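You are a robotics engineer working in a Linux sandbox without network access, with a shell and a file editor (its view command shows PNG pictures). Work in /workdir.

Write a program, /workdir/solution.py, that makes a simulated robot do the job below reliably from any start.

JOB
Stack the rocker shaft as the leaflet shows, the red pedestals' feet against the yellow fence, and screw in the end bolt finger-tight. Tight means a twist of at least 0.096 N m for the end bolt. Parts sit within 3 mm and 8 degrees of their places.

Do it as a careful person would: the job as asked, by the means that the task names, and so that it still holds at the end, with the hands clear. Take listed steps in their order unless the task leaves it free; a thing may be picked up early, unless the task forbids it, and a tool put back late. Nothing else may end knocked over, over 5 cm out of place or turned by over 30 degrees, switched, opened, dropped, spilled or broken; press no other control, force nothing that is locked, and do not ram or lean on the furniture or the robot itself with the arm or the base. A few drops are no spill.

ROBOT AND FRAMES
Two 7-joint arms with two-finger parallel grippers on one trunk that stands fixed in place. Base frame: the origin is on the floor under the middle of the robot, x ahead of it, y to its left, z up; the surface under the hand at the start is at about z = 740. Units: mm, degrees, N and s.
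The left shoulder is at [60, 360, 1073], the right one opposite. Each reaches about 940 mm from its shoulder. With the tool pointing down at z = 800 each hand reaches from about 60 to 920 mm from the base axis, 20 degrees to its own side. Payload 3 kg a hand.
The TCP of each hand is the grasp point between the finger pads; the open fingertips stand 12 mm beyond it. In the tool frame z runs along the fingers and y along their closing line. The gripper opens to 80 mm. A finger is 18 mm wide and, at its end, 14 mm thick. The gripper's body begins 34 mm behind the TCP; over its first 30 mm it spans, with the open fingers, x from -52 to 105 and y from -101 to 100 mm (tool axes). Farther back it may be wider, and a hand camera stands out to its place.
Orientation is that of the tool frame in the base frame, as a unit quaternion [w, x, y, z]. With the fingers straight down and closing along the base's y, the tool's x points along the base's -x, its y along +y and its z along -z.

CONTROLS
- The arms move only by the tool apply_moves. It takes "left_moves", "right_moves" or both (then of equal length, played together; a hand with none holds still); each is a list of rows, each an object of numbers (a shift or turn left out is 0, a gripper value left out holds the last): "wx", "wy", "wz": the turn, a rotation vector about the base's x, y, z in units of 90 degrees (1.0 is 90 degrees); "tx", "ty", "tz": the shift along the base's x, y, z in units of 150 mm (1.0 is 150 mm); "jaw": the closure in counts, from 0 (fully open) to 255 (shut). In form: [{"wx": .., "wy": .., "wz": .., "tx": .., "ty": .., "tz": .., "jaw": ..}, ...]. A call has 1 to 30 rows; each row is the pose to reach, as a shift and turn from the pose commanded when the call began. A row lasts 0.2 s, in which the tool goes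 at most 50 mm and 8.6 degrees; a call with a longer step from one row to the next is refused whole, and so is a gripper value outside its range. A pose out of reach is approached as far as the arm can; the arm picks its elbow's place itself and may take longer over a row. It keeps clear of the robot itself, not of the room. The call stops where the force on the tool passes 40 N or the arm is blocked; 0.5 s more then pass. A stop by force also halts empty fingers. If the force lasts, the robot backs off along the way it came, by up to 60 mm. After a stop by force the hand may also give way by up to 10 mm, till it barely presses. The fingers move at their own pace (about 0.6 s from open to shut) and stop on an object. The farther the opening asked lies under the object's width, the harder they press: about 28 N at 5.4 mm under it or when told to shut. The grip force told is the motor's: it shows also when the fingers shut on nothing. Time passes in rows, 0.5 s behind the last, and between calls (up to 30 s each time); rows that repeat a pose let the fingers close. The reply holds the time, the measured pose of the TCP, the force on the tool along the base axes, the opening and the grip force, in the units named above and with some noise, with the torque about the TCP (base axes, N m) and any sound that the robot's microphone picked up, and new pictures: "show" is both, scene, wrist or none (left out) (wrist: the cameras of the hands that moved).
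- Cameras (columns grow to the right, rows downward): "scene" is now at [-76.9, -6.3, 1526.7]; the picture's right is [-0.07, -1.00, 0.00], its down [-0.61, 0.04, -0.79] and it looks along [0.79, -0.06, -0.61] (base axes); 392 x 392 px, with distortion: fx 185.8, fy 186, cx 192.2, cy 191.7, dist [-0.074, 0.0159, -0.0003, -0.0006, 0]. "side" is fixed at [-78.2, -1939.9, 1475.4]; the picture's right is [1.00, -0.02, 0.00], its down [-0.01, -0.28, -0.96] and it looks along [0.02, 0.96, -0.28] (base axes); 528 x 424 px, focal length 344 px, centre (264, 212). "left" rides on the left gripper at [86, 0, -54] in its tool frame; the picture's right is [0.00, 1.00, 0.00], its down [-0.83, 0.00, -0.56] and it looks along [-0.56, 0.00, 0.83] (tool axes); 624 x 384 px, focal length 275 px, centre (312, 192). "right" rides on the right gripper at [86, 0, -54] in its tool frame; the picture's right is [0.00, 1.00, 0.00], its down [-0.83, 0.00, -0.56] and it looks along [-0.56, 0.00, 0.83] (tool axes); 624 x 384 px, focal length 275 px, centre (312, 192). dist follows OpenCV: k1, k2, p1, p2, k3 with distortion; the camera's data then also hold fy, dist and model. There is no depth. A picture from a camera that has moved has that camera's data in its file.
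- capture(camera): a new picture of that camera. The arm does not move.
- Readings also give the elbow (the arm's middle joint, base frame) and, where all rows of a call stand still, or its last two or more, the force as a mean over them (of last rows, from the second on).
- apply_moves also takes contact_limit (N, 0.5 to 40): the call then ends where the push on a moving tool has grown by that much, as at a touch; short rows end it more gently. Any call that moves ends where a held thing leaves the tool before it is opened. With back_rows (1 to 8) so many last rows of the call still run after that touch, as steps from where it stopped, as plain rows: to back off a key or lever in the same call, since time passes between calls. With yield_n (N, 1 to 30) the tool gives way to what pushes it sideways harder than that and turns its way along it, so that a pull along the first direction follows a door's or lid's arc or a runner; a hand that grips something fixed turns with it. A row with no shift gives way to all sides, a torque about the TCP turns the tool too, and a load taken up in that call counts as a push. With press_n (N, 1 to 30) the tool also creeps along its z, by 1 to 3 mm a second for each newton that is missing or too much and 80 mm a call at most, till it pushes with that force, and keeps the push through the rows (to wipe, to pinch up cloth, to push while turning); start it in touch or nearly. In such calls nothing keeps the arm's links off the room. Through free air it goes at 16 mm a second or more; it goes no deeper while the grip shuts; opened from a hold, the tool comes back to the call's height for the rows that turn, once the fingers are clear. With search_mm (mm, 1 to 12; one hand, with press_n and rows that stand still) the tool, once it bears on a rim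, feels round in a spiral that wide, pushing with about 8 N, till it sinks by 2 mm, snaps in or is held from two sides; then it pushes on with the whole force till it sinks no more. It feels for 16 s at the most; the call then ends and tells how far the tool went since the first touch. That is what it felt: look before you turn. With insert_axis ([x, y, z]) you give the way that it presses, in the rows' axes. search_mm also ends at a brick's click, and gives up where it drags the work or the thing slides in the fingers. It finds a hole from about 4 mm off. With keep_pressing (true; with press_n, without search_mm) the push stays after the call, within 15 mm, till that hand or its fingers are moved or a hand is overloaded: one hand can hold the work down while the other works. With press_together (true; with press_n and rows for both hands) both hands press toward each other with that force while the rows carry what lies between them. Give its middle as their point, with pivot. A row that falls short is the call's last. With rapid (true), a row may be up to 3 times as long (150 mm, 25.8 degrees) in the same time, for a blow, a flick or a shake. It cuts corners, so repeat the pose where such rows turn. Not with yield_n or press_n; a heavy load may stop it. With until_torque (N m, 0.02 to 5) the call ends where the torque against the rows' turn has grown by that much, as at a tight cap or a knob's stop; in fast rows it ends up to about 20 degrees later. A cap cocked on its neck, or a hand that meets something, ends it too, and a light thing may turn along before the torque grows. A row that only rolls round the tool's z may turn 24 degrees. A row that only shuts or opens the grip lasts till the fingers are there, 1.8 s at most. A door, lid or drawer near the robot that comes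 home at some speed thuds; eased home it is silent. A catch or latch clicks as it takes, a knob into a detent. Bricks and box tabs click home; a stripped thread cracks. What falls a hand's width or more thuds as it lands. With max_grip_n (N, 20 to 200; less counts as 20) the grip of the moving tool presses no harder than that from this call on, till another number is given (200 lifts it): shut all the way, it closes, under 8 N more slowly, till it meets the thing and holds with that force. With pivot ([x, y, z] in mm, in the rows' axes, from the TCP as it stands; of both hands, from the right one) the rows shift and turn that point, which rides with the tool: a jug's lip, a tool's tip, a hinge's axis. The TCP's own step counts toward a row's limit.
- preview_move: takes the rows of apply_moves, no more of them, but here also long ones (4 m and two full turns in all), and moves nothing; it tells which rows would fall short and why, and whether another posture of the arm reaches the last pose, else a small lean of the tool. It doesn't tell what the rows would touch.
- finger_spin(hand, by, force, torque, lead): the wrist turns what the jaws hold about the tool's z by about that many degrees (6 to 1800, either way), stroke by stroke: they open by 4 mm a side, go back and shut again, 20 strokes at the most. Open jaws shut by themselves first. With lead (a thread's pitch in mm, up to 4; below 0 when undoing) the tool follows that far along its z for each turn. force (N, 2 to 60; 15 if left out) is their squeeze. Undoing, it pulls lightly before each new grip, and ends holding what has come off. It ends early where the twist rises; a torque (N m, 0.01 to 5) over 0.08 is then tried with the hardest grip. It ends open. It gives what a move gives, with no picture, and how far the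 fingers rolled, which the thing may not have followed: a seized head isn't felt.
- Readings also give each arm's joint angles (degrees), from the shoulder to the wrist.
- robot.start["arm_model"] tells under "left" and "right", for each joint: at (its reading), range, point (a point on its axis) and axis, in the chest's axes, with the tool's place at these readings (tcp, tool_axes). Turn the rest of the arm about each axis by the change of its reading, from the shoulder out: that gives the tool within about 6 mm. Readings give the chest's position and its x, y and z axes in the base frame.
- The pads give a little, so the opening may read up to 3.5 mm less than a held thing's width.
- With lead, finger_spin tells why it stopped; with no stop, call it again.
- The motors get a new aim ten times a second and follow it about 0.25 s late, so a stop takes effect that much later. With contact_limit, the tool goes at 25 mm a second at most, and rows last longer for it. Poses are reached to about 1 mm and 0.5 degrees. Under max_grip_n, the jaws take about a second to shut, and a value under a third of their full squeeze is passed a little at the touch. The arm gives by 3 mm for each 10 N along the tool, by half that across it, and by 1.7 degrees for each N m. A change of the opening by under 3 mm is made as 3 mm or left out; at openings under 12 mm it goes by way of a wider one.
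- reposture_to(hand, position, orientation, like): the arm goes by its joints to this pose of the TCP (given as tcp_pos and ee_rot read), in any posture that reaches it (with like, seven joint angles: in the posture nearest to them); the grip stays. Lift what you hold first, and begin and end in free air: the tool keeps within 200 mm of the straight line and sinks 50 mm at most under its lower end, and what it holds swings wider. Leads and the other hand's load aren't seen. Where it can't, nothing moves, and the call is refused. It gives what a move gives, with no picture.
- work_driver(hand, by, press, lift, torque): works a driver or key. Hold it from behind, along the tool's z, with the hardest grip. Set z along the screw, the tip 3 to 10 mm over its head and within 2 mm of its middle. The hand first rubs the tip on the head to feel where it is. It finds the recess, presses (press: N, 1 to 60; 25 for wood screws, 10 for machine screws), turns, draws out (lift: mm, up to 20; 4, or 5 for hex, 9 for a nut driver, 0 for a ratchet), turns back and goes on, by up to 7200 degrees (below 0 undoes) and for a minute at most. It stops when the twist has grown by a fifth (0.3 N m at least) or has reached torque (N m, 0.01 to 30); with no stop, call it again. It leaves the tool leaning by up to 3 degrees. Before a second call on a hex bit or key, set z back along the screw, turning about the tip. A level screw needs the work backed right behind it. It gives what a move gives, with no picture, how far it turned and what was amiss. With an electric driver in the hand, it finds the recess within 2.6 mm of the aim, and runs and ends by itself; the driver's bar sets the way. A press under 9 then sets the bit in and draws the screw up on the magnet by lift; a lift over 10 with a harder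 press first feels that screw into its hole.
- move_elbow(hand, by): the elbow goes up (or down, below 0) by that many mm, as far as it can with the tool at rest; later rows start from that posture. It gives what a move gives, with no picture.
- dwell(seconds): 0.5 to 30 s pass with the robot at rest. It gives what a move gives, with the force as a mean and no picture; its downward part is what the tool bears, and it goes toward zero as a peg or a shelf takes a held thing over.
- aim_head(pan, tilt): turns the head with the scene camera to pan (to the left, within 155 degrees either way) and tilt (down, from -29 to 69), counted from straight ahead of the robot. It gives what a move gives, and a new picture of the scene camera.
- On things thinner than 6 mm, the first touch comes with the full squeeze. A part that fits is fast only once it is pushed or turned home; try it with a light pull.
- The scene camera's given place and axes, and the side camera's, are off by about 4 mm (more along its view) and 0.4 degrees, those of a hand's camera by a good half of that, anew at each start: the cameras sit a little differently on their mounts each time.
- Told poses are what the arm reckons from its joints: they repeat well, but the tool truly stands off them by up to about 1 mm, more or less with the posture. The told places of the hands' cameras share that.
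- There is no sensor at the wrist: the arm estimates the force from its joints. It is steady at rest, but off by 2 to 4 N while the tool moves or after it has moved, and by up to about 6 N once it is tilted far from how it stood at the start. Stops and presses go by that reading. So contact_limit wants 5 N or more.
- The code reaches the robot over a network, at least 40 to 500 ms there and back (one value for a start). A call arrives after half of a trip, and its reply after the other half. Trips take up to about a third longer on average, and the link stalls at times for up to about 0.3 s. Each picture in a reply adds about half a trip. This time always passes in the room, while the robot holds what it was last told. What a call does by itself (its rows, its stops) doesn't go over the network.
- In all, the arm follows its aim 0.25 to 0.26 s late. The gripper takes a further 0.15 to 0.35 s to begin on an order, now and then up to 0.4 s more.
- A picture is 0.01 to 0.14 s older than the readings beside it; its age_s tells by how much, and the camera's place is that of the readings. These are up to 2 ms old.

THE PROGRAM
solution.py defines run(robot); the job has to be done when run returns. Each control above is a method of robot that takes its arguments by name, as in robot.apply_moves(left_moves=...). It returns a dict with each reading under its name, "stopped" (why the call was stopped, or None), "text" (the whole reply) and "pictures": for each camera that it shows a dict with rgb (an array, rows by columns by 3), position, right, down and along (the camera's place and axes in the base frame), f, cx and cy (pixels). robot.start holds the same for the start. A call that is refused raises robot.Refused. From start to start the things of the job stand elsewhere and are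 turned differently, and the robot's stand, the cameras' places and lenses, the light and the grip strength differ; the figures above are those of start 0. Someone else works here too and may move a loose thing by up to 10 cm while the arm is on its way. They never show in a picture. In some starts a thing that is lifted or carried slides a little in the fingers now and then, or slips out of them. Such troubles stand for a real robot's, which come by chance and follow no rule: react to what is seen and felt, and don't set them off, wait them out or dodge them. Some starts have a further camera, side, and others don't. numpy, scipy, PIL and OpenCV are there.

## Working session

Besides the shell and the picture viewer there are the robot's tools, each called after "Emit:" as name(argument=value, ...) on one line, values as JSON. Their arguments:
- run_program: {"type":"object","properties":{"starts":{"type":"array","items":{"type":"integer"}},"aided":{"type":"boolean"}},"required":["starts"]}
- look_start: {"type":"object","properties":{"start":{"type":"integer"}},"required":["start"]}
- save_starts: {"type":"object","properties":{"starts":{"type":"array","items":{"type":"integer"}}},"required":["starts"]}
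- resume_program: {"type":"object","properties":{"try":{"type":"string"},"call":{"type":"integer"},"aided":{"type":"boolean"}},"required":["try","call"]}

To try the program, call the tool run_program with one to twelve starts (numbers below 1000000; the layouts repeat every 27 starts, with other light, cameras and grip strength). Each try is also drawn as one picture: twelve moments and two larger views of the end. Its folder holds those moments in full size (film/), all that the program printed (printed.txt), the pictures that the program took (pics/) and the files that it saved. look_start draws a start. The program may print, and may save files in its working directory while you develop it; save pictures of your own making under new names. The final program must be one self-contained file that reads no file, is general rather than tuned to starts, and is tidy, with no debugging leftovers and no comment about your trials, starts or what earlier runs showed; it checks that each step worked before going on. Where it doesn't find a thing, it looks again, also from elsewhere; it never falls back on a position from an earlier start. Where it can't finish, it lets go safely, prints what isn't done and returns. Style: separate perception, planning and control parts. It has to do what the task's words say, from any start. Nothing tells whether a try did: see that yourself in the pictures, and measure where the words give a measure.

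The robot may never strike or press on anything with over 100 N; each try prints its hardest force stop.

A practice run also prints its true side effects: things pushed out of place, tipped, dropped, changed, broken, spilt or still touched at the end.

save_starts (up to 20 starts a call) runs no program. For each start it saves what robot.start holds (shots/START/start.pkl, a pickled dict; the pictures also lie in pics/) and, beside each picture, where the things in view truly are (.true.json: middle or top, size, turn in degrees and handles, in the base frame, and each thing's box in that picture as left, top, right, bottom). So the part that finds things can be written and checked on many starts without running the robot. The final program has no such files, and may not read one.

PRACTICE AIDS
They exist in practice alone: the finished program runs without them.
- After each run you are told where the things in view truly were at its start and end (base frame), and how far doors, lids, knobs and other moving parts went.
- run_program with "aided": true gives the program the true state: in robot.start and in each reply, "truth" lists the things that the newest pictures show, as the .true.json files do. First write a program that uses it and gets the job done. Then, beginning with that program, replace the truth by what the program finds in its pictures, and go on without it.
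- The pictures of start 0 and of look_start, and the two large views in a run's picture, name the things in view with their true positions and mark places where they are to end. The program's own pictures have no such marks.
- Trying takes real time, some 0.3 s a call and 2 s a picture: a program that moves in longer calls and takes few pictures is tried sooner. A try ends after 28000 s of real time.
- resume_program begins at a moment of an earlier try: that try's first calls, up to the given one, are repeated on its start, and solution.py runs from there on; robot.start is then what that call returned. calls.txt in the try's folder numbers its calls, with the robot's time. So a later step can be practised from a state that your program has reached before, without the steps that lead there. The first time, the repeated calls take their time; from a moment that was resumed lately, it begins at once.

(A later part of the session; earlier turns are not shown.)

```bash
cd /workdir; cat src/g_plan.py
```

```text
# ======================================================================================================
# Planning: holds
# ======================================================================================================

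MIDDLE_YAW = {"left": -72.0, "right": 72.0}  # of what each wrist can turn


@dataclass(frozen=True, eq=False)
class Hold:
    """How a hand meets a part: this point of the part's frame lies at this point of the tool's frame."""
    point: tuple
    at: tuple
    width: float          # of the part between the pads
    turn: float = 180.0   # the hand's yaw less the part's
    pitch: float = 0.0    # the hand's, when the part is upright
    roll: float = 0.0
    opening: float = 80.0

    def pose(self, thing, near_yaw):
        yaw = near_yaw + wrap(thing.yaw + self.turn - near_yaw)
        return hand_pose(thing.world(self.point), (yaw, self.pitch - self.lean(thing), self.roll), self.at)

    def lean(self, thing):
        return np.cos(np.radians(self.turn)) * thing.tilt

    def part(self, kind, pose):
        """The part that a hand at this pose, with the hold's own pitch, has in its fingers."""
        spin = 180 - self.turn
        return Thing(kind, tool_point(pose, self.at) - rot_z(pose[3] - self.turn) @ self.point, pose[3] - 180, 0, spin)

    def as_found(self, thing, pose, width):
        """The hold in which a hand at this pose truly has its part."""
        at = (thing.world(self.point) - pose[:3]) @ tool_axes(*pose[3:])
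        return replace(self, at=at, width=width, turn=pose[3] - thing.yaw - thing.spin, pitch=self.pitch - thing.tilt)

    def is_like(self, other, kind):
        """Whether it is as good as the other hold.  The bolt has to lie on the axis about which the wrist spins."""
        if kind is BOLT:
            return np.hypot(*self.at[:2]) < 1.5 and self.at[2] < 13 and abs(self.pitch) < 5
        slid = np.linalg.norm(np.subtract(self.at, other.at))
        return slid < 4.5 and abs(wrap(self.turn - other.turn)) < 12 and abs(self.pitch - other.pitch) < 15

    def turned(self, thing, turn, pitch, **changes):
        """This hold with the hand at that pitch as the thing lies now."""
        hold = replace(self, turn=turn, **changes)
        return replace(hold, pitch=pitch + hold.lean(thing))


def around(middles, offsets):
    return tuple(middle + offset for offset in offsets for middle in middles)


ANY_TURN = tuple(range(0, 360, 15))
ROCKER_GRIPS = ((Hold((4, -5, 7), (0, 0, 6.5), 68.1), (180, 0)),
                (Hold((0, 0, 7), (0, 0, 6.5), 24.4), around((90, 270), (0, -15, 15))))
# For each kind its grips with the turns that suit them.  The first one takes a part down the shaft.
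GRIPS = {
    BLACK_ROCKER: ROCKER_GRIPS,
    SILVER_ROCKER: ROCKER_GRIPS,
    PEDESTAL: ((Hold((25.5, 0, 8.5), (7.5, 0, 9.5), 37.3), (180,)),
               (Hold((22, 0, 9), (0, 0, 6.5), 37.3), (0, 180)),
               (Hold((8.5, 0, 9), (0, 0, 6.5), 42.5), (90, 270))),
    BANJO: ((Hold((0, 0, 5), (0, 0, 8.5), 25.8), around((180, 0), (0, -20, 20, -40, 40))),),
    SPRING: ((Hold((0, 0, 10), (0, 0, 5), 20.2), ANY_TURN),),
    RING: ((Hold((0, 0, 2.5), (0, 0, 5.5), 21.6), ANY_TURN),),
    WASHER: ((Hold((0, 0, 2), (0, 0, 9), 26.5), ANY_TURN),),
    BOLT: ((Hold((0, 0, 17), (0, 0, 9), 17.5), tuple(range(30, 360, 60))),),
}
SHAFT_PITCHES, CARRY_PITCHES = (0, -15), (0, -12, 10, -24, 20, -35, -44)
PITCH_RANGE = (-43, 26)  # of a hand whose fingers are down on the table
MOST_TURN = 77           # of a part that is picked up there, and let go of a little higher
# How a part on the shaft is turned straight: two fingertips push a rocker square, or pinch the banjo's nipple.
ROCKER_SQUARING = Hold((-10.4, -2.5, 7), (0, 0, 10), 34, 193.5, -82, opening=34)
SQUARING = {BLACK_ROCKER: ROCKER_SQUARING, SILVER_ROCKER: ROCKER_SQUARING, BANJO: Hold((-15.5, 0, 7), (0, 0, 12), 0, 180, -82, opening=60)}


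def shaft_grips(thing):
    """The grips, turns and pitches with which a thing can go straight to its place in the stack."""
    grip, turns = GRIPS[thing.kind][0]
    if thing.upright:
        for pitch in SHAFT_PITCHES[:1 if thing.kind is BOLT else None]:
            yield from ((grip, turn, pitch) for turn in (turns if thing.kind.round or thing.kind is BOLT else turns[:1]))


def righting(thing):
    """The next tilt toward upright at which a thing comes to rest, and the nearest to it that one turn of the hand gives."""
    rest = max([0, *(tilt for tilt, spin in thing.kind.falls if spin == thing.spin and tilt < thing.tilt - 30)])
    return rest, max(rest, thing.tilt - MOST_TURN + 10 * (rest == 0))


def carry_grips(thing):
    """The grips, turns and pitches with which a thing can be set down elsewhere, upright if it has fallen over."""
    if thing.upright:
        for pitch, (grip, turns) in product(CARRY_PITCHES, GRIPS[thing.kind]):
            yield from ((grip, turn, pitch) for turn in turns)
        return
    across = (rot_z(-thing.spin) @ [0, 1, 0])
    low, high = np.sort(thing.kind.corners @ across)[[0, -1]]
    middle = thing.kind.cloud.mean(0) * [1, 1, 0] + thing.kind.height / 2 * UP
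    grip = Hold(middle + ((low + high) / 2 - middle @ across) * across, (0, 0, 6), high - low - 1)
    spare = max(0, np.ptp(PITCH_RANGE) - (thing.tilt - righting(thing)[1]))
    for share in (0.5, 0.1, 0.9) if spare else (0,):
        yield grip, 0, PITCH_RANGE[0] + share * spare
        yield grip, 180, PITCH_RANGE[1] - share * spare


def clear_of_floor(hand, hold, thing):
    """The hold, taken nearer to the fingertips if they would else touch what the thing lies on."""
    pose = hold.pose(thing, 0)
    lift = max(0, min(thing.floor, TABLE + RACK_TOP) + hand_depths(hand, pose, hold.opening)[:6].max() - pose[2])
    return replace(hold, at=hold.at - lift * tool_axes(*pose[3:])[2])


def pressing_points(thing, way):
    """Points of the thing's frame where a fingertip can press on it to drag it that way, the handiest first."""
    way = np.asarray(way, float)
    if not thing.upright:
        return [(np.r_[thing.middle[:2], thing.world(thing.kind.corners)[:, 2].max()] - thing.place) @ thing.axes]
    if thing.kind is SPRING:  # it would tip over unless it is held down by its trailing rim
        return [-8.5 * way @ thing.axes + thing.kind.height * UP]
    points = []
    for outline, _, top in thing.kind.slabs[-1 if thing.kind is BOLT else 0:]:
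        outward = outline - outline.mean(0)
        inset = outline - 4.5 * outward / np.linalg.norm(outward, axis=1, keepdims=True)
        points.append(np.c_[inset, np.full(len(inset), top)])
    points = np.vstack(points)
    best = [np.argmax(thing.world(points) @ rot_z(angle) @ way) for angle in (0, -50, 50)]
    return list(points[list(dict.fromkeys(best))])


def pressing_hold(thing, point, yaw, pitch, roll, opening):
    """The hold in which the lowest corner of the fingers is on that point of the thing."""
    opening = np.clip(opening, 0, 80)
    corners = grid([-8.5, 8.5], [-opening / 2 - 14.5, opening / 2 + 14.5], [11])
    corner = corners[(corners @ tool_axes(yaw, pitch, roll)[2]).argmin()]
    return Hold(point, corner, 0, roll=roll, opening=opening).turned(thing, yaw - thing.yaw, pitch)


# ======================================================================================================
# Planning: actions
# ======================================================================================================

TRANSIT = TABLE + SHAFT_TOP + 40  # a TCP this high takes the hand and its load over everything
HOVER, NEAR = 90.0, 35.0          # heights over a part from which the hand looks at it
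POSTURE = np.array([-10.0, 18, 46, 110, -55, 38, -112])  # at the post: the elbow out, so that the wrist can swing low
ABOVE = 9.0                       # the height over the shaft's end from which a part is fed on
SQUEEZE = -5.0                    # the room that a slow hand may make do with, if there is no other way


@dataclass
class Action:
    """A hand's visit to a part, to stack it, to carry it off or to drag it off."""
    purpose: str
    hand: str
    thing: Thing
    hold: Hold
    way: list             # from the hand's post to above the part
    room: float           # the least on that way
    pose: np.ndarray      # at the part
    joints: np.ndarray    # at the part
    target: Thing = None  # where the part ends, if on the table
    onward: list = None   # from the part to its target


@dataclass
class Threading:
    """The poses that take a held part onto the shaft and down to its seat."""
    target: Thing
    above: np.ndarray
    on: np.ndarray
    swing: list
    release: np.ndarray
    away: np.ndarray


class Planner:
    def __init__(self, models, scene):
        self.models, self.scene = models, scene
        self.postures = {hand: (models[hand].follow(POSTURE, self.post(hand)) or [POSTURE])[0] for hand in HANDS}
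        self.joints = dict(self.postures)  # of each arm as it last stood at its post

    def post(self, hand):
        """Where a hand starts and ends each action: before the shaft's end, its camera looking straight down."""
        stand = self.scene.stand
        return np.r_[stand.world([-75, 0, TRANSIT - TABLE]), stand.yaw - 180 * SIDE[hand], -CAMERA_TILT, 0]

    def obstacles(self, without=None, parts=True):
        scene = self.scene
        things = [scene.stand, *scene.stack, *(thing for thing in scene.things if parts or thing.kind is RACK)]
        return Obstacles([leaflet_bulk(scene.leaflets), *(bulk(thing) for thing in things if thing is not without)])

    def hands_for(self, thing):
        return sorted(HANDS, key=lambda hand: np.linalg.norm(self.models[hand].shoulder - thing.place))

    # ---- ways ----

    def ways_up(self, hand, pose):
        """Ways from a pose near the table to the hand's post."""
        inward = unit((self.models[hand].shoulder - pose[:3]) * [1, 1, 0])
        backward = -tool_axes(*pose[3:])[:, 2] * [1, 1, 0]
        hub = np.array([520, 220 * SIDE[hand], TRANSIT, pose[3], 0, 0])
        for shift in (0 * inward, 250 * backward, 70 * inward, 120 * np.array([0, SIDE[hand], 0]), 140 * inward):
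            top = at_height(moved(pose, shift), max(TRANSIT, pose[2]))
            yield [pose, top, self.post(hand)]
            yield [pose, top, hub, self.post(hand)]

    def way_home(self, hand, joints, pose, opening):
        """The roomiest way to the post from wherever the hand is, and its room."""
        obstacles, best = self.obstacles(), ([at_height(pose, max(TRANSIT, pose[2])), self.post(hand)], -AMPLE)
        for first in (pose, moved(pose, NEAR * UP), moved(pose, HOVER * UP), moved(pose, -60 * tool_axes(*pose[3:])[:, 2])):
            start = obstacles.trace(self.models[hand], joints, [pose, first], opening, least=SQUEEZE)
            for way in self.ways_up(hand, first) if start else ():
                traced = obstacles.trace(self.models[hand], start[0], way, opening, least=best[1] + 2)
                if traced:
                    best = way, min(traced[1], start[1])
                if best[1] > AMPLE / 2:
                    return best
        return best

    def visit(self, purpose, hand, thing, hold, obstacles, least=-0.01):
        """The action that brings the hand to this hold, or None if there is no way."""
        model, pose = self.models[hand], hold.pose(thing, MIDDLE_YAW[hand])
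        if model.stretched(pose)[0] < 0 or obstacles.hand_room(hand, pose, hold.opening) < least:
            return None
        hover = moved(pose, HOVER * UP)
        load = None if purpose == "drag" else (bulk(thing) - pose[:3]) @ tool_axes(*pose[3:])
        for way in self.ways_up(hand, hover):
            above = obstacles.trace(model, self.joints[hand], way[::-1], hold.opening, load, least)
            if above:
                down = obstacles.trace(model, above[0], [hover, pose], hold.opening, least=least)
                return down and Action(purpose, hand, thing, hold, way[::-1], above[1], pose, down[0])
        return None

    def room_at(self, action, pose, joints, start):
        """The room on an action's last stretch, if it goes from `start` to this pose; None if there is too little."""
        obstacles, model = self.obstacles(action.thing), self.models[action.hand]
        traced = obstacles.trace(model, joints, [start, moved(pose, 22 * UP), pose], action.hold.opening,
                                 least=(SQUEEZE if action.purpose == "drag" else 0) - 1)
        return traced and traced[1]

    def gripping(self, purpose, thing, grips, obstacles):
        """The actions that take a thing with one of these grips, roughly the safest first."""
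        holds = []
        for hand, (rank, (grip, turn, pitch)), margin in product(self.hands_for(thing), enumerate(grips), (14, 7)):
            hold = grip.turned(thing, turn, pitch, opening=min(80, grip.width + margin))
            hold = clear_of_floor(hand, hold, thing)
            pose = hold.pose(thing, MIDDLE_YAW[hand])
            reach = self.models[hand].stretched(pose)[0]
            if reach > 0 and hold.at[2] < 11.6 and obstacles.hand_room(hand, pose, hold.opening) > -0.01:
                room = obstacles.hand_room(hand, moved(pose, 6 * UP), hold.opening)
                awkward = abs(pose[3] - 1.7 * MIDDLE_YAW[hand]) / 40 + max(0, 60 - reach) / 10
                holds.append((abs(pitch) / 4 - min(room, 6) - margin / 2 + awkward + rank / 100, hand, hold))
        for _, hand, hold in sorted(holds, key=lambda entry: entry[0])[:30]:
            action = self.visit(purpose, hand, thing, hold, obstacles)
            if action:
                yield action

    # ---- stacking ----

    def threading(self, hand, kind, hold):
        """How a part in this hold goes from the hand's post to its seat; None if it can't."""
        scene, model, end = self.scene, self.models[hand], self.scene.shaft_ends[hand]
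        obstacles, post = self.obstacles(), self.post(hand)
        bottom = end[2] - 2.5 if kind is BOLT else scene.seat + end[2] - TABLE - SHAFT_TOP
        # The last two are taken from the side, where no rocker arm lies under the fingers.
        facing = post[3] + 90 * SIDE[hand] * (kind in (WASHER, BOLT))
        yaw = facing - hold.turn if kind.round or kind is BOLT else scene.stand.yaw
        target = Thing(kind, np.r_[end[:2], bottom], yaw)
        seated = hold.pose(target, facing)

        def pose(rise, pitch=hold.pitch):
            return hand_pose(target.world(hold.point) + rise * UP, (seated[3], pitch, 0), hold.at)

        def clear(pose, away):
            return min(obstacles.hand_room(hand, *state) for state in product((pose, moved(pose, away / 3)), (hold.width, hold.opening))) >= 0

        top = end[2] - bottom
        swung, backward = -84 if kind is PEDESTAL else -75, rot_z(seated[3]) @ [60, 0, 15]
        for pitch, away, most in ((hold.pitch, 40 * UP, 11), (swung, backward, 50)):
            for fall in np.arange(0.5, min(most, max(top - 2, 1)), 1.2):
                release = pose(fall, pitch)
                if not clear(release, away):
                    continue
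                depth = max(top - min(9.5 + kind.height, 17 + kind.height / 2), fall)
                swing = [] if pitch == hold.pitch else [pose(depth, pitch - 4), pose(depth, pitch)]
                plan = Threading(target, pose(top + ABOVE), pose(depth), swing, release, moved(release, away))
                stops = [post, at_height(plan.above, TRANSIT), plan.on, *swing[1:], release]
                down = obstacles.trace(model, self.joints[hand], stops, hold.width, about=hold.at)
                if down and obstacles.trace(model, down[0], [release, plan.away, post], hold.opening):
                    return plan
                if not obstacles.trace(model, self.joints[hand], stops[:-1], hold.width, about=hold.at):
                    break
        return None

    def squaring(self, hand, thing):
        """The poses from which, and at which, the fingertips turn a stacked part straight; None if they can't."""
        hold, obstacles, post = SQUARING[thing.kind], self.obstacles(thing), self.post(hand)
        thing = replace(thing, place=np.r_[self.scene.shaft_ends[hand][:2], thing.place[2]])
        for rise in range(0, 12, 2):
            pose = moved(hold.pose(thing, post[3]), rise * UP)
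            ready = moved(pose, rot_z(pose[3]) @ [45, 0, 0])
            if obstacles.trace(self.models[hand], self.joints[hand], [post, ready, pose], hold.opening):
                return ready, pose
        return None

    def stacking(self, thing, obstacles):
        """An action that takes this part straight to the shaft, or None."""
        known = {}
        for action in self.gripping("stack", thing, list(shaft_grips(thing)), obstacles):
            key = action.hand, action.hold.pitch
            if key not in known:
                known[key] = self.threading(action.hand, thing.kind, action.hold)
            if known[key]:
                return action
        return None

    # ---- making room ----

    def free_spots(self, hand, thing):
        """Places on the table with room all round, those handy for this hand first."""
        spots = self.scene.spots
        spots = spots[spots[:, 0] < self.scene.stand.place[0] - 90]
        room = self.obstacles(thing).tree.query(spots)[0]
        cost = np.linalg.norm(spots[:, :2] - [510, 170 * SIDE[hand]], axis=1) + 8 * np.maximum(75 - room, 0)
        chosen = []
        for spot in spots[np.argsort(cost)]:
            if len(chosen) < 3 and all(np.linalg.norm(spot - other) > 90 for other in chosen):
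                chosen.append(spot)
        return chosen

    def setting_down(self, hand, thing, hold, joints, starts, obstacles):
        """Where a held thing can be put so that it is easy to take again, and the way there from one of the starts."""
        model, around_it = self.models[hand], self.obstacles(thing)
        yaws = sorted(range(0, 360, 45), key=lambda yaw: abs(wrap(yaw + hold.turn - starts[0][0][3])))
        for spot, yaw in product(self.free_spots(hand, thing), yaws):
            target, let_go = (resting(thing.kind, spot, yaw, tilt, thing.spin) for tilt in righting(thing))
            pose = hold.pose(let_go, MIDDLE_YAW[hand])
            pose = moved(pose, max(0.5, TABLE + hand_depths(hand, pose, hold.opening).max() - pose[2]) * UP)
            hover = moved(pose, HOVER * UP)
            load = (bulk(let_go) - pose[:3]) @ tool_axes(*pose[3:])
            if around_it.hand_room(hand, pose, hold.opening) < -0.01:
                continue
            for start, top in product(starts, (hover, at_height(hover, TRANSIT))):
                over = obstacles.trace(model, joints, [*start, top, hover], hold.width, load)
                if over and around_it.trace(model, over[0], [hover, pose], hold.opening):
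                    if not target.upright or self.stacking(target, around_it):
                        return target, [*start, top, hover, pose]
                    break
        return None

    def putting_aside(self, hand, thing, hold):
        """The same for a hand at its post."""
        return self.setting_down(hand, thing, hold, self.joints[hand], [[self.post(hand)]], self.obstacles())

    def carrying(self, thing, obstacles):
        """Actions that carry a part to a free place."""
        for action in islice(self.gripping("carry", thing, list(carry_grips(thing)), obstacles), 6):
            joints = self.models[action.hand].follow(action.joints, action.way[-1])
            starts = [action.way[:-2:-1], action.way[:-3:-1], action.way[:0:-1]]
            found = joints and self.setting_down(action.hand, thing, action.hold, joints[0], starts, obstacles)
            if found:
                yield replace(action, target=found[0], onward=found[1])

    def pressing(self, hand, thing, obstacles):
        """Holds in which a fingertip is on a part, found by a search for the roomiest pose; with their room."""
        model = self.models[hand]

        def room(point, values):
            hold = pressing_hold(thing, point, *values)
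            pose = hold.pose(thing, MIDDLE_YAW[hand])
            reach, spheres = model.stretched(pose)
            return min(reach - 2, obstacles.hand_room(hand, pose, hold.opening) if reach > -40 else 0, obstacles.arm_room(hand, *spheres))

        def cost(values, point):
            return -min(room(point, values), 10) + np.abs(values[1:3]).sum() / 50 + max(0, abs(values[0] - MIDDLE_YAW[hand]) - 165)

        trials = grid(MIDDLE_YAW[hand] + span(160, 20), np.arange(-55, 35, 14), span(48, 12) + 3, [0, 80])
        points = pressing_points(thing, [0, SIDE[hand], 0])
        starts = sorted(((cost(values, point), values, point) for point in points for values in trials), key=lambda trial: trial[0])
        tried = []
        for _, values, point in starts:
            if len(tried) < 8 and all(np.abs(values - other).max() > 25 for other in tried):
                tried.append(values)
                simplex = values + np.r_[np.zeros((1, 4)), 7 * np.eye(4)]
                best = minimize(cost, values, (point,), "Nelder-Mead", options=dict(initial_simplex=simplex, maxfev=160)).x
                yield room(point, best), hand, pressing_hold(thing, point, *best)

    def dragging(self, thing, obstacles):
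        """Actions that drag a part out of a corner where the fingers can't close on it."""
        holds = [entry for hand in HANDS for entry in self.pressing(hand, thing, obstacles) if entry[0] > SQUEEZE]
        shifts = sorted(grid([0, -25, -50, -80, 20], [150, 120, 90, 60, 35], [0]), key=lambda shift: 0.6 * shift[0] - shift[1])
        cloud = bulk(thing)
        for room, hand, hold in sorted(holds, key=lambda entry: -entry[0]):
            least = max(min(room - 3, 0), SQUEEZE)
            action = self.visit("drag", hand, thing, hold, obstacles, least)
            for shift in np.multiply(shifts, [1, SIDE[hand], 0]) if action else ():
                onward = [action.pose, moved(action.pose, shift), moved(action.pose, shift + NEAR * UP)]
                gap = min(obstacles.distance(cloud + share * shift) for share in np.linspace(0.05, 1, 20))
                if gap > min(3, obstacles.distance(cloud) - 1) and obstacles.trace(self.models[hand], action.joints, onward, hold.opening, least=least):
                    yield replace(action, target=replace(thing, place=thing.place + shift), onward=onward)
                    break

    def in_the_way(self, action):
        """The loose parts that the hand, or the part that it drags, would touch."""
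        hand, hold, thing = action.hand, action.hold, action.thing
        stops = [action.way[-1], *(action.onward if action.purpose == "drag" else [action.pose])]
        shift = action.target.place - thing.place if action.purpose == "drag" else 0
        swept = np.vstack([bulk(thing) + share * shift for share in np.linspace(0, 1, 20)])
        found = []
        for other in self.scene.things:
            if other is not thing and other.kind is not RACK:
                alone = Obstacles([bulk(other)])
                if alone.distance(swept) < 3 * (action.purpose == "drag") or \
                        not alone.trace(self.models[hand], action.joints, [action.pose, *stops], hold.opening, least=SQUEEZE * 0.2):
                    found.append(other)
        return found

    def freeing(self, thing, waiting=()):
        """The next action that helps to get this part into the open: on the part itself or on one in its way."""
        action = next(self.carrying(thing, self.obstacles(thing)), None)
        if action:
            return action
        fixed, options = self.obstacles(thing, parts=False), []
        for action in chain(islice(self.carrying(thing, fixed), 2), islice(self.dragging(thing, fixed), 4)):
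            blockers = self.in_the_way(action)
            if not blockers:
                return action
            options.append(blockers)
            if action.purpose == "carry" and not waiting:
                break
        for blocker in dict.fromkeys(chain(*sorted(options, key=len))):
            action = blocker not in waiting and len(waiting) < 3 and self.freeing(blocker, (*waiting, thing))
            if action:
                return action
        return None

    def cornered(self):
        """The parts behind the stand, which get harder to reach as the stack grows; the outermost first."""
        stand = self.scene.stand
        places = {thing: (thing.middle - stand.place) @ stand.axes for thing in self.scene.things if thing.kind is not RACK}
        return sorted((thing for thing, (x, y, _) in places.items() if x > 55 and abs(y) < 75), key=lambda thing: -abs(places[thing][1]))

    def next_action(self, kind):
        """What to do next so that a part of this kind gets onto the shaft; None if nothing helps."""
        for thing in self.cornered() if not self.scene.stack else ():
            action = self.freeing(thing)
            if action:
                return action
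        # Parts at the front go first: they are in the way of the hand while the stack is low.
        things = sorted((thing for thing in self.scene.things if thing.kind is kind),
                        key=lambda thing: np.linalg.norm(thing.place - self.scene.stand.world([-150, 0, 0])))
        actions = chain((self.stacking(thing, self.obstacles(thing)) for thing in things), map(self.freeing, things))
        return next(filter(None, actions), None)
```

```bash
cd /workdir; cat src/i_task.py; cat dbg.py; cat lg.sh
```

```text
# ======================================================================================================
# Control: the job
# ======================================================================================================

# From where each camera looks down on its half of the table, and with what opening of the fingers.
SURVEY = (((560, 200, 1150), 80), ((730, 200, 1150), 14), ((700, 60, 1160), 45))
SECOND_SURVEY = (((480, 400, 1150), 80), ((760, 400, 1160), 80), ((480, 40, 1150), 80))
NUDGES = ((0, 0, 0), (-2, 0, 0), (2, 0, 0), (0, 2, 0), (0, -2, 0), (-4, 0, 0), (4, 0, 0))
BOLT_TORQUE, BOLT_LEAD = 0.15, 1.25
MOST_ACTIONS = 24  # for one step of the leaflet


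class ChangeOfPlan(Exception):
    """A closer look has corrected what was known."""


class Setback(ChangeOfPlan):
    """Something isn't as it was thought to be, so the whole table needs a new look."""


class Stuck(Exception):
    """The job can't be finished."""


def expect(condition, trouble):
    if not condition:
        raise Setback(trouble)


def caution(room):
    """Options for a move that leaves this much room."""
    return dict(contact_limit=10) if room < 6 else {}


def parking(hand):
    return np.array([560, 500 * SIDE[hand], 1090, -180 * SIDE[hand], -CAMERA_TILT, 0])


class Job:
    """One arm works at a time, while the other waits at its side of the table."""

    def __init__(self, robot):
        self.arms = {hand: Arm(robot, hand) for hand in HANDS}
        self.models = {hand: ArmModel(robot.start, hand) for hand in HANDS}
        self.scene = self.planner = None
        self.arm = None    # the one at work
        self.held = None   # the part in its fingers, and the hold
        self.gripped = None  # the picture of that part as it was gripped
        self.unseen = []   # places at which a close look showed nothing
        self.bolted = False

    @property
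    def to_do(self):
        return [*STACK[len(self.scene.stack) if self.scene else 0:], BOLT][:0 if self.bolted else None]

    def work(self):
        for hand, arm in self.arms.items():
            arm.move(np.r_[parking(hand)[:2], 1120, arm.pose[3:]], parking(hand))
        outdated = True
        while self.to_do:
            steps = len(self.to_do)
            for attempt in range(MOST_ACTIONS):
                try:
                    if outdated:
                        self.survey()
                        outdated = False
                    self.act(self.to_do[0])
                except ChangeOfPlan as trouble:
                    print(f"{self.to_do[0].name}: {trouble}")
                    outdated |= isinstance(trouble, Setback)
                    self.recover()
                if len(self.to_do) < steps:
                    break
            else:
                raise Stuck(f"the {self.to_do[0].name} doesn't get to its place")
        self.use(None)

    def act(self, kind):
        action = self.planner.next_action(kind)
        expect(action, "no way to get at it")
        self.use(action.hand)
        self.to_post()
        pose = self.approach(action)
        {"stack": self.stack, "carry": self.carry, "drag": self.drag}[action.purpose](action, pose)

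    # ---- getting about ----

    def use(self, hand):
        if self.arm and self.arm.hand != hand:
            self.arm.move(parking(self.arm.hand))
        self.arm = self.arms.get(hand)

    def to_post(self):
        """Go straight to the post, and undo any drift of the arm's posture."""
        arm = self.arm
        post, posture = self.planner.post(arm.hand), self.planner.postures[arm.hand]
        if np.abs(arm.pose - post).max() > 0.5:
            expect(arm.move(post), "the hand was stopped before its post")
        if np.abs(arm.joints - posture).max() > 7:
            arm.move(moved(post, 45 * UP))
            arm.reposture(posture)
            arm.move(post)
        self.planner.joints[arm.hand] = arm.joints

    def go_home(self):
        arm = self.arm
        way, room = self.planner.way_home(arm.hand, arm.joints, arm.pose, arm.opening)
        step = CARRY_STEP if self.held else FREE_STEP
        expect(arm.move(*way[:2], step=step, **caution(room)) and arm.move(*way[2:], step=step), "the way back is blocked")
        self.to_post()

    def recover(self):
        """Get the working hand back to its post, empty."""
        for _ in range(4 if self.arm and self.planner else 0):
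            try:
                if self.held and self.arm.opening < self.held[1].width - 8:
                    self.held = None
                self.go_home()
                return self.held and self.put_aside()
            except ChangeOfPlan as trouble:
                print(f"on the way back: {trouble}")
        if self.planner:
            raise Stuck("the hand doesn't get free")

    def let_go(self):
        """Put down what is held and take the hands away, as far as that still goes."""
        with suppress(Stuck, self.arms["left"].robot.Refused):
            self.recover()
            self.use(None)
        if self.held:
            self.arm.move(at_height(self.arm.pose, TABLE), step=10, contact_limit=6)
            self.arm.set_opening(self.held[1].opening)
            self.arm.move(at_height(self.arm.pose, TRANSIT), contact_limit=10)

    # ---- looking ----

    def look_down(self, place, opening, pitch=-CAMERA_TILT):
        arm = self.arm
        arm.move(hand_pose(place, (-180 * SIDE[arm.hand], pitch, 0), CAMERA_PLACE), opening=opening, rest=3, look=True)
        return arm.view()

    def look_over_table(self, stations):
        views = [self.look_down(np.multiply(place, [1, SIDE[self.arm.hand], 1]), opening) for place, opening in stations]
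        if not self.arm.mount_error.any():
            self.arm.mount_error[:] = calibrate_mount(views)[0]
        return views

    def survey(self):
        """Find the stand and all that is still to go onto it."""
        views, close = [], {}
        for hand in sorted(HANDS, key=lambda hand: self.arm is not self.arms[hand]):
            self.use(hand)
            views += self.look_over_table(SURVEY)
            stand = find_stand(views)
            if stand is None:
                views += self.look_over_table(SECOND_SURVEY)
                stand = find_stand(views)
            expect(stand, "the stand isn't seen")
            close[hand] = [self.look_down(stand.place + [ahead, 0, SHAFT_TOP + 123], 80, -25) for ahead in (-15, 45)]
            views += close[hand]
        if self.scene is None or np.linalg.norm((stand.place - self.scene.stand.place)[:2]) > 10:
            self.place_stand(stand, views, close)
        if not self.map_table(views):
            for hand in sorted(HANDS, key=lambda hand: self.arm is not self.arms[hand]):
                self.use(hand)
                views += self.look_over_table(SECOND_SURVEY)
            self.map_table(views)

    def place_stand(self, rough, views, close):
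        ends = {hand: find_shaft_end(close[hand], rough) for hand in HANDS}
        expect(all(end is not None for end in ends.values()), "the shaft's end isn't seen")
        stand = settle_stand(views, rough, np.mean(list(ends.values()), 0))
        stack = [replace(thing, place=np.r_[stand.place[:2], thing.place[2]], yaw=stand.yaw) for thing in self.scene.stack] if self.scene else []
        self.scene = Scene(stand, ends, stack)
        self.planner = Planner(self.models, self.scene)

    def map_table(self, views):
        """Tells whether all that is wanted was found."""
        scene = self.scene
        table_map = TableMap(views, scene.stand, sum(thing.kind.height for thing in scene.stack))
        surroundings, scene.leaflets = find_surroundings(table_map)
        scene.spots = table_spots(surroundings)
        scene.things = find_things(table_map, surroundings, self.to_do)
        return sum(thing.kind is not RACK for thing in scene.things) >= len(self.to_do)

    def relocate(self, thing, views):
        """Correct a part's pose by close views of it.  Tells how far it was off, in mm or half degrees."""
        found = on_table(views, thing)
        if found is None:
            # If a survey since has found it at the same place again, it is only hidden from here.
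            hidden_before = any(np.linalg.norm(place - thing.place) < 6 for place in self.unseen)
            self.unseen.append(thing.place)
            expect(hidden_before, f"the {thing.kind.name} isn't where it was")
            return 0
        turn = 0 if thing.kind.round and thing.upright else abs(wrap(found.yaw - thing.yaw))
        off = max(np.linalg.norm(found.middle - thing.middle), turn / 2, abs(found.tilt - thing.tilt))
        thing.place, thing.yaw, thing.tilt, thing.spin = found.place, found.yaw, found.tilt, found.spin
        return off

    def check_neighbours(self, thing, view):
        for other in self.scene.things:
            if other is not thing and other.kind is not RACK and np.linalg.norm(other.place - thing.place) < 90:
                found, score = confirm([view], other)
                if score > other.kind.sure:
                    other.place, other.yaw = found.place, found.yaw

    def check_hold(self):
        """Look at the held part; the hold in which it truly is."""
        (thing, hold), arm = self.held, self.arm
        level = np.array([0, 0, 0, 180, hold.pitch, 0])
        found = in_hand(self.gripped.as_from(level), arm.view().as_from(level), hold.part(thing.kind, level))
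        expect(found, "it isn't seen in the fingers")
        self.held = thing, hold.as_found(found, level, arm.opening)
        return self.held[1]

    # ---- taking and leaving ----

    def approach(self, action):
        """Bring the hand over its part, looking at it twice on the way down.  Returns the pose at the part."""
        arm, thing, hold = self.arm, action.thing, action.hold
        expect(arm.move(*action.way[1:-1], opening=hold.opening), "the hand was stopped on its way")
        pose, views, room = action.pose, [], action.room
        for height in (HOVER, NEAR):
            expect(arm.move(moved(pose, height * UP), rest=1, look=True, **caution(room)), "the hand touched something")
            views.append(arm.view())
            off = self.relocate(thing, views)
            if height == HOVER:
                self.check_neighbours(thing, views[0])
            pose = hold.pose(thing, action.pose[3])
            room = self.planner.room_at(action, pose, arm.joints, arm.pose)
            if off > 16 or room is None:
                raise ChangeOfPlan(f"the {thing.kind.name} needs another approach")
        arm.settle(moved(pose, 22 * UP), **caution(room))
        return pose

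    def grasp(self, action, pose):
        arm, thing, hold = self.arm, action.thing, action.hold
        arm.move(pose, step=4, contact_limit=8)
        expect(np.linalg.norm(arm.pose[:3] - pose[:3]) < 2, "the fingers landed on something")
        if abs(arm.set_opening(0, look=action.purpose == "stack") - hold.width) > 3.5:
            arm.set_opening(hold.opening)
            raise Setback("the fingers didn't close on it")
        self.scene.things.remove(thing)
        self.held, self.gripped = (thing, hold), action.purpose == "stack" and arm.view()
        self.take_along([moved(pose, NEAR * UP)], step=10)

    def take_along(self, stops, step=CARRY_STEP, **options):
        arrived = self.arm.move(*stops, step=step, **options)
        expect(self.arm.opening > self.held[1].width - 8, "it slipped out of the fingers")
        expect(arrived, "the hand was stopped with its load")

    def release(self):
        self.arm.set_opening(self.held[1].opening)
        self.held = None

    def set_down(self, target, way):
        """Follow this way with the held part, leave it at the end and see how it lies."""
        arm, (*_, hover, pose) = self.arm, way
        self.take_along(way[:-1])
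        arm.move(moved(pose, 14 * UP), step=15, contact_limit=10)
        arm.move(moved(pose, -UP), step=2, contact_limit=5)
        if arm.pose[2] - pose[2] > 9:
            self.scene.spots = self.scene.spots[np.linalg.norm(self.scene.spots - target.spot, axis=1) > 70]
            raise Setback("the place for it isn't free")
        self.release()
        self.leave(target, hover)

    def leave(self, thing, above):
        self.scene.things.append(thing)
        self.arm.move(moved(self.arm.pose, 20 * UP), step=7, contact_limit=10)
        self.arm.move(above, rest=1, look=True)
        self.relocate(thing, [self.arm.view()])
        self.go_home()

    def put_aside(self):
        found = self.planner.putting_aside(self.arm.hand, *self.held)
        if found is None:
            raise Stuck("there is no free place on the table")
        self.set_down(*found)

    def carry(self, action, pose):
        self.grasp(action, pose)
        self.set_down(action.target, action.onward)

    def drag(self, action, pose):
        arm, thing = self.arm, action.thing
        touched = not arm.move(moved(pose, -4 * UP), step=1.5, contact_limit=5)
        expect(touched and np.linalg.norm(arm.pose[:3] - pose[:3]) < 3.5, "the fingertip didn't land on it")
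        pressed, shift = moved(arm.pose, -0.8 * UP), action.onward[1][:3] - action.onward[0][:3]
        arm.move(pressed, moved(pressed, shift), step=5, contact_limit=20)
        self.scene.things.remove(thing)
        self.leave(replace(thing, place=thing.place + (arm.pose - pressed)[:3] * [1, 1, 0]), moved(arm.pose, NEAR * UP))

    # ---- the shaft ----

    def stack(self, action, pose):
        arm, kind = self.arm, action.thing.kind
        self.grasp(action, pose)
        self.take_along(action.way[::-1], rest=1, look=True)
        self.planner.joints[arm.hand] = arm.joints
        hold = self.check_hold()
        plan = hold.is_like(action.hold, kind) and self.planner.threading(arm.hand, kind, hold)
        if not plan:
            raise ChangeOfPlan("it has slid in the fingers")
        if kind is BOLT:
            self.screw_in(plan)
        else:
            self.thread(plan)
            self.lower(plan, hold)
            self.scene.stack.append(plan.target)
            self.check_stack()
        self.go_home()

    def thread(self, plan):
        """Get the held part onto the shaft, feeling round for it if it lands on the shaft's end."""
        arm = self.arm
        self.take_along([at_height(plan.above, TRANSIT), plan.above])
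        for nudge in NUDGES:
            arm.settle(moved(plan.above, nudge))
            arm.move(moved(plan.on, nudge), step=4, contact_limit=12)
            if arm.pose[2] < max(plan.on[2] + 1.2, plan.above[2] - ABOVE - 6):
                return
            self.take_along([at_height(arm.pose, plan.above[2])])
        raise Setback("it doesn't go onto the shaft")

    def lower(self, plan, hold):
        """Swing the hand round to the front, take the part down the shaft and let go of it."""
        arm = self.arm
        stages = [(pose, dict(about=hold.at)) for pose in plan.swing]
        if plan.on[2] - plan.release[2] > 12:
            stages.append((moved(plan.release, 10 * UP), dict(step=15, contact_limit=20)))
        for pose, options in stages:
            for retry in range(3):
                if arm.move(pose, **options):
                    break
                if self.held and (retry or abs(arm.opening - hold.width) > 2):
                    self.release()  # it has come loose, or it jams: the shaft guides it down
        arm.move(plan.release, step=2.5, contact_limit=8)
        if self.held:
            self.release()
        arm.move(plan.away, step=15, rest=1, look=True)

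    def check_stack(self):
        """See that the last few parts point the right way, and turn those that don't."""
        for _ in range(5):
            view = self.arm.view()
            found = {thing: on_shaft(view, thing) for thing in self.scene.stack[-3:] if thing.kind in SQUARING}
            askew = [thing for thing, pose in found.items() if pose and abs(pose.yaw - thing.yaw) > 3.5]
            if not askew:
                return
            self.square(askew[-1])

    def square(self, thing):
        arm, hold = self.arm, SQUARING[thing.kind]
        self.go_home()
        plan = self.planner.squaring(arm.hand, thing)
        if plan:
            ready, pose = plan
            expect(arm.move(ready, opening=hold.opening), "the hand was stopped before the stack")
            arm.settle(ready)
            arm.move(pose, step=3, contact_limit=7)
            if hold.width < hold.opening:
                arm.set_opening(hold.width)
                arm.set_opening(hold.opening)
            arm.move(ready, step=15, rest=1, look=True)

    def screw_in(self, plan):
        arm = self.arm
        self.take_along([at_height(plan.above, TRANSIT), plan.above])
        for nudge in NUDGES:
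            arm.settle(moved(plan.above, np.divide(nudge, 2)))
            arm.move(moved(plan.on, np.divide(nudge, 2) - 4 * UP), step=2, contact_limit=6)
            if arm.pose[2] < plan.above[2] - ABOVE - 0.3:
                break
            self.take_along([at_height(arm.pose, plan.above[2])])
        else:
            raise Setback("it doesn't go into its hole")
        start, self.held = arm.pose[2], None
        for _ in range(6):
            if "torque" in (arm.spin(1080, BOLT_TORQUE, BOLT_LEAD) or ""):
                break
        print("bolt sank", start - arm.pose[2], plan.above[2] - ABOVE - start, arm.reply["stopped"])
        self.bolted = True
        arm.move(moved(arm.pose, 40 * UP), step=10)


def run(robot):
    job = Job(robot)
    try:
        job.work()
        print("Done: the shaft is stacked and its end bolt is tight.")
    except (Stuck, robot.Refused) as trouble:
        job.let_go()
        print(f"Stopped because {trouble}. Not done: {', '.join(kind.name for kind in job.to_do)}.")

# ---------------- dev only: logging against truth ----------------
import pickle, time, os, traceback
np.set_printoptions(suppress=True,precision=1,linewidth=200)
cv2.setNumThreads(1)
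G=dict(truth=[],t=0,n=0,k=0,reply=None)
def U_(a): return np.array([np.cos(np.radians(a)),np.sin(np.radians(a))])
def true_thing_(t):
    n=t['name']; c=np.array(t['centre'],float); y=t['yaw']
    K={'exhaust rocker':BLACK_ROCKER,'intake rocker':SILVER_ROCKER,'rocker pedestal':PEDESTAL,'oil feed banjo':BANJO,'spacer spring':SPRING,'copper ring':RING,'thrust washer':WASHER}.get(n,BOLT if 'bolt' in n else None)
    if K is None: return None
    if n.endswith('rocker'): c[:2]+=-5*U_(y)+2.2*U_(y+90)
    if 'pedestal' in n: c[:2]-=8.5*U_(y+90)
    if 'banjo' in n: c[:2]+=7.5*U_(y+90)
    c[2]=t['foot_top_z'][0]
    return Thing(K,c,wrap(y+90),t['tilt'])
def near_(kind,place):
    c=[t for t in map(true_thing_,G['truth']) if t and t.kind is kind]
    return min(c,key=lambda t:np.linalg.norm(t.place-place)) if c else None
LOG=open('log.txt','w')
def log(*a): print(f"[{G['n']} {G['t']:.0f}]",*a,file=LOG,flush=True)
_print=print
def print(*a,**k):
    if 'file' not in k: log('PRINT',*a)
    if 'file' in k or str(a[0]).startswith(('Done','Stopped')): _print(*a,**k)
class Spy:
    def __init__(s,r): s.r=r; s.start=r.start; s.Refused=r.Refused
    def __getattr__(s,n):
        f=getattr(s.r,n)
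        def g(**k):
            r=f(**k); G['n']+=1; G['t']=r.get('t',G['t']); G['reply']=r
            if r.get('truth') and r.get('pictures'): G['truth']=r['truth']
            h=k.get('hand') or ('left' if 'left_moves' in k else 'right')
            if r.get('stopped'): log('  stop',n,k.get('contact_limit'),np.array(r[h+'_tcp_pos']),np.array(r[h+'_wrist_force']),r[h+'_grip_width'],r['stopped'][:100])
            snd=[l for l in r['text'].split('\n') if 'sound' in l or 'heard' in l]
            if snd: log('  ',snd)
            return r
        return g
_vi=View.__init__
def vi(self,reply,hand,me):
    _vi(self,reply,hand,me); self.raw=(dict({k:v for k,v in reply.items() if k not in('text','pictures')},pictures={hand:dict(reply['pictures'][hand])}),hand,me)
View.__init__=vi
def keep_(tag,views,thing,extra=None):
    G['k']+=1; pickle.dump(([v.raw for v in views],(thing.kind.name,thing.place,thing.yaw,thing.tilt,thing.spin),extra),open(f"{G['k']:03d}_{tag}.pkl",'wb')); return G['k']
def sc_(views,f): return match_thing(views,f,np.zeros((1,3)))[1] if f else 0
_ot=on_table
def on_table(views,thing):
    k=keep_('table',views,thing); f=_ot(views,thing); t=near_(thing.kind,(f or thing).place)
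    log(f'  table#{k}',thing.kind.name,len(views),'s%.2f'%sc_(views,f),f and (f.place,round(f.yaw),f.tilt),'moved',f and f.place-thing.place,'err',f and t and (f.place-t.place,round(wrap(f.yaw-t.yaw),1),t.tilt)); return f
_ih=in_hand
def in_hand(g,view,e):
    k=keep_('hand',[g,view],e,(view.tcp,view.axes)); f=_ih(g,view,e); r,h,_=view.raw; t=near_(e.kind,np.array(r[h+'_tcp_pos']))
    log(f'  hand#{k}','s%.2f'%sc_([view],f),e.kind.name,f and (f.middle-e.middle,round(f.yaw,1),round(f.tilt,1)),'w',view.opening,'true tilt',t and t.tilt); return f
_os=on_shaft
def on_shaft(view,e):
    k=keep_('shaft',[view],e); f=_os(view,e); t=near_(e.kind,e.place)
    log(f'  shaft#{k}',e.kind.name,'s%.2f'%sc_([view],f),f and (f.place-e.place,round(f.yaw-e.yaw,1)),'true',t and (t.place-e.place,round(t.yaw,1),t.tilt)); return f
_na=Planner.next_action
def na(self,kind):
    t0=time.time(); a=_na(self,kind)
    log('ACTION',len(self.scene.stack),kind.name,a and (a.purpose,a.hand,a.thing.kind.name,a.pose,'room %.0f'%a.room,'open %.0f'%a.hold.opening,a.target and (a.target.place,a.target.tilt)),'%.0fs'%(time.time()-t0)); return a
Planner.next_action=na
_mt=Job.map_table
def mt(self,views):
    ok=_mt(self,views); s=self.scene; k=keep_('survey',views,s.stand,len(s.stack))
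    log(f'SURVEY#{k}',ok,len(s.things),s.stand.place,round(s.stand.yaw,1),s.shaft_ends,[(t.kind.name,t.place,t.tilt) for t in s.things if t.tilt or t.kind is BOLT]); return ok
Job.map_table=mt
_run=run
def run(robot):
    try: _run(Spy(robot))
    except Exception: log(traceback.format_exc()); raise
#!/bin/bash
# compact log
sed -E 's/np.float64|array|np.int64//g; s/[()]//g; s/ +/ /g; s/\[ /[/g; s/ ,/,/g; s/ \]/]/g; s/, /,/g; s/\.,/,/g; s/\.\]/]/g; s/stopped in row//; s/apply_moves//; s/the commanded pose.*//; s/ hand:/:/; s/'"'"'//g' /workdir/runs/$1/log.txt
```

```bash
cd /workdir; cat t26.py; cat dev.py; cat t20.py; cat build.sh; cat ed.py
```

```text
from t20 import *
for s in (4,1):
  P=setup(s); sc=P.scene; o=''
  for kind in STACK:
    t=Thing(kind,np.r_[sc.stand.place[:2],sc.seat],sc.stand.yaw)
    if kind in SQUARING:
        hold=clear_of_floor('right',GRIPS[kind][0][0],Thing(kind,np.array([500,0,740.])))
        th=P.threading('right',kind,hold); o+=f'\n{sc.seat} fall {tool_point(th.release,hold.at)[2]-th.target.world(hold.point)[2]:.0f} '
    sc.stack.append(t)
    for u in sc.stack[-3:]:
        if u.kind in SQUARING:
            for h in HANDS:
                q=P.squaring(h,u); o+=f' {h[0]}{u.place[2]:.0f}:'+(f'{tool_point(q[1],SQUARING[u.kind].at)[2]-u.place[2]-7:.0f}' if q else 'NONE')
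  print(o)
P=setup(0); sc=P.scene
for kind,fall in ((BLACK_ROCKER,(180,180)),(BLACK_ROCKER,(90,180)),(BLACK_ROCKER,(90,0)),(SPRING,(90,0)),(PEDESTAL,(90,0)),(PEDESTAL,(90,103.8)),(BOLT,(109,0)),(BOLT,(51,0)),(BOLT,(180,0))):
    t=resting(kind,np.array([520,300,740.]),30,*fall); sc.things.append(t); t0=time.time(); a=P.freeing(t); sc.things.remove(t)
    print(kind.name,fall,righting(t),a and (a.purpose,a.hand,a.pose.round(),a.onward[-1].round(),np.round(a.hold.at,1),round(a.hold.width,1)),'%.0f'%(time.time()-t0))
import pickle, glob, numpy as np, cv2, os
from util import save, tile
np.set_printoptions(suppress=True,linewidth=170,precision=2)
def D(s):
    return pickle.load(open(sorted(glob.glob(f'/workdir/runs/0{"[12]"}?_start{s}/D.pkl'))[-1],'rb'))
def things(d):
    seen={}
    for r in d.values():
        for t in r.get('truth',[]): seen[(t['name'],tuple(t['centre']))]=t
    return list(seen.values())
def mounts(s):
    import sol
    f=f'/workdir/v/mount{s}.pkl'
    if not os.path.exists(f):
        d=D(s); pickle.dump({h:sol.calibrate_mount([sol.View(d[f'{h}_s{k}'],h,np.zeros(6)) for k in range(3)])[0] for h in sol.HANDS},open(f,'wb'))
    return pickle.load(open(f,'rb'))
def views(s):
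    import sol
    d=D(s); m=mounts(s)
    return {k:sol.View(r,k.split('_')[0],m[k.split('_')[0]]) for k,r in d.items()}
def overlay(view,things,k=3,box=None,R=None):
    import sol
    im=cv2.resize((255*(view.rgb/255)**.75).astype(np.uint8),None,fx=k,fy=k,interpolation=cv2.INTER_CUBIC)
    for t,col in zip(things,[(255,0,0),(0,255,255),(255,255,0)]*20):
        px=view.project(t.world(sol.visible_edges(t,view.eye)[0]))
        for p in px: cv2.circle(im,tuple(np.round((p+.5)*k-.5).astype(int).tolist()),1,col,-1)
    if R:
        c=np.round(view.project(things[0].world([0,0,things[0].kind.height/2]))*k).astype(int); R=np.array(R)*k
        im=np.pad(im,((R[1],R[1]),(R[0],R[0]),(0,0)))[max(c[1],0):c[1]+2*R[1],max(c[0],0):c[0]+2*R[0]]
    return im
def U(a): return np.array([np.cos(np.radians(a)),np.sin(np.radians(a))])
def true_thing(t):
    import sol
    n=t['name']; c=np.array(t['centre'],float); y=t['yaw']
    K={'exhaust rocker':sol.BLACK_ROCKER,'intake rocker':sol.SILVER_ROCKER,'rocker pedestal':sol.PEDESTAL,'oil feed banjo':sol.BANJO,'spacer spring':sol.SPRING,'copper ring':sol.RING,'thrust washer':sol.WASHER}.get(n,sol.BOLT if 'bolt' in n else None)
    if K is None: return None
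    if n.endswith('rocker'): c[:2]+=-5*U(y)+2.2*U(y+90)
    if 'pedestal' in n: c[:2]-=8.5*U(y+90)
    if 'banjo' in n: c[:2]+=7.5*U(y+90)
    c[2]=t['foot_top_z'][0]
    return sol.Thing(K,c,sol.wrap(y+90),t['tilt'])
E0=dict(right=np.array([.72,1.32,-6.88,0,.04,.02]),left=np.array([.42,-.79,.85,-.17,.03,-.39]))
def pview(path):
    import sol
    d=pickle.load(open('/workdir/runs/'+path+'.pkl','rb')); h=list(d['pictures'])[0]
    return sol.View(d,h,mounts(0)[h]),d
def scene(s):
    import sol
    st,lf=pickle.load(open(f'/workdir/v/stand{s}.pkl','rb')); st.kind=sol.STAND
    K={k.name:k for k in (*sol.STACK,sol.BOLT,sol.RACK)}
    T=[sol.Thing(K[n],p,y,t,sp) for n,p,y,t,sp in pickle.load(open(f'/workdir/v/things{s}.pkl','rb'))]
    return sol.Scene(st,{h:st.place+[0,0,282] for h in sol.HANDS},[],T,lf,sol.grid(np.arange(420,700,15),sol.span(420,15),[740]))
def start(s):
    from util import load
    return load(s)
def draw(sc,k=0.8,label=''):
    import sol
    W,H=int(1100*k),int(680*k); im=np.full((H,W,3),(60,110,80),np.uint8)
    P=lambda p:np.round(np.c_[(550-p[:,1])*k,(1000-p[:,0])*k]).astype(np.int32)
    C={'black rocker':(0,0,0),'silver rocker':(220,220,220),'red pedestal':(255,0,0),'brass banjo':(255,200,0),'blue spring':(0,80,255),'copper ring':(255,120,40),'black washer':(30,30,30),'end bolt':(255,0,255),'rack':(190,150,100),'stand':(130,130,130)}
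    for t in [sc.stand]+sorted(sc.things,key=lambda t:t.kind is not sol.RACK):
        for o in sol.footprint(t.kind):
            cv2.fillPoly(im,[P(t.world(sol.prism(o,0,0)[:len(o)]))],C[t.kind.name])
    for p in P(sc.leaflets): cv2.circle(im,tuple(p.tolist()),1,(255,255,255),-1)
    cv2.putText(im,label,(5,20),0,.6,(255,255,255),1)
    return im
def why(ob,hand,pose,opening,model=None,joints=None):
    import sol
    axes=sol.tool_axes(*pose[3:]); boxes,gaps=sol.hand_boxes(hand,opening)
    near=(ob.points-pose[:3])@axes
    beyond=np.abs(near[:,None]-boxes.mean(2))-np.ptp(boxes,axis=2)/2
    d=np.linalg.norm(np.maximum(beyond,0),axis=2)+np.minimum(beyond.max(2),0)-gaps
    names='f0 f1 f2 F0 F1 F2 body plug cam brk hdl'.split()
    o=' '.join(f'{n}:{d[:,k].min():.1f}@{ob.points[d[:,k].argmin()].round()}' for k,n in enumerate(names) if d[:,k].min()<2)
    tb=pose[2]-sol.hand_depths(hand,pose,opening)-sol.TABLE
    if tb.min()<2: o+=f' table {names[tb.argmin()]} {tb.min():.1f}'
    if model:
        r=model.follow(joints,pose)
        if r is None: return o+' UNREACH'
        c,rad=r[1]; dd=np.array([ob.tree.query(c)[0],c[:,2]-sol.TABLE,sol.SIDE[hand]*c[:,1]+sol.OTHER_ARM])-rad-sol.ARM_GAP
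        i=np.unravel_index(dd.argmin(),dd.shape); o+=f' arm{i[0]},{i[1]}:{dd.min():.0f} j{r[0].round()}'
    return o
def kept(path):
    import sol
    raws,(n,p,y,t,sp),extra=pickle.load(open(path,'rb'))
    K={k.name:k for k in (*sol.STACK,sol.BOLT,sol.RACK,sol.STAND)}
    return [sol.View(*r) for r in raws],sol.Thing(K[n],p,y,t,sp),extra
def held(path):
    V,e,(tcp,axes)=kept(path)
    for v in V: v.tcp,v.axes=tcp,axes
    return (*V,e)
# offline dry run of the planner
from dev import *
from sol import *
import sol, time, sys
from multiprocessing import Pool
def setup(s):
    sc=scene(s); st=start(s); m={h:ArmModel(st,h) for h in HANDS}; P=Planner(m,sc); ob=P.obstacles()
    for t in sc.things:
        if t.kind is BOLT and s==4: b=resting(BOLT,np.array([457,-131,740.]),20,109); t.place,t.yaw,t.tilt=b.place,b.yaw,b.tilt
    return P
def one(s):
    t0=time.time(); P=setup(s); sc=P.scene; o=[]; n=0
    for kind in (*STACK,BOLT):
        while True:
            a=P.next_action(kind); n+=1
            if a is None or n>45: return f'{s} FAIL {kind.name} {[(t.place-sc.stand.place).round() for t in sc.things if t.kind is kind]} '+' '.join(o)+f' t={time.time()-t0:.0f}'
            sc.things.remove(a.thing); k=a.thing.kind.name.split()[-1][:2]
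            if a.purpose=='stack':
                th=P.threading(a.hand,kind,a.hold); sc.stack.append(th.target)
                fall=tool_point(th.release,a.hold.at)[2]-th.target.world(a.hold.point)[2]
                if V: o.append(f'{k}{a.hand[0]}{a.hold.pitch:.0f}{"s" if th.swing else ""}/{fall:.0f}')
                break
            if a.target.upright: a.target=resting(a.target.kind,a.target.spot*[1,1,0]+[0,0,740],a.target.yaw)
            sc.things.append(a.target)
            o.append(f'[{a.purpose[0]}{k}{a.hand[0]}'+(f' {(a.thing.place-sc.stand.place)[:2].round()} {a.pose[3:].round()} r{a.room:.0f} {(a.target.place-a.thing.place)[:2].round()}' if a.purpose=='drag' else f'{a.pose[4]:.0f}')+']')
    return f'{s} ok '+' '.join(o)+f' t={time.time()-t0:.0f}'
V=len(sys.argv)>1
if __name__=='__main__':
  with Pool(2) as p:
    for l in p.imap(one,list(map(int,sys.argv[1:])) or range(27)): print(l,flush=True)
#!/bin/bash
cd /workdir; cat src/*.py "$@" > solution.py; cat src/*.py > sol.py
def sub(p,*pairs):
    p='/workdir/src/'+p; s=open(p).read()
    for a,b in pairs:
        assert s.count(a)==1,(p,a,s.count(a)); s=s.replace(a,b)
    open(p,'w').write(s)
def cut(p,a,b,new):
    p='/workdir/src/'+p; s=open(p).read(); i=s.index(a); j=s.index(b,i) if b else len(s)
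    open(p,'w').write(s[:i]+new+s[j:])
```

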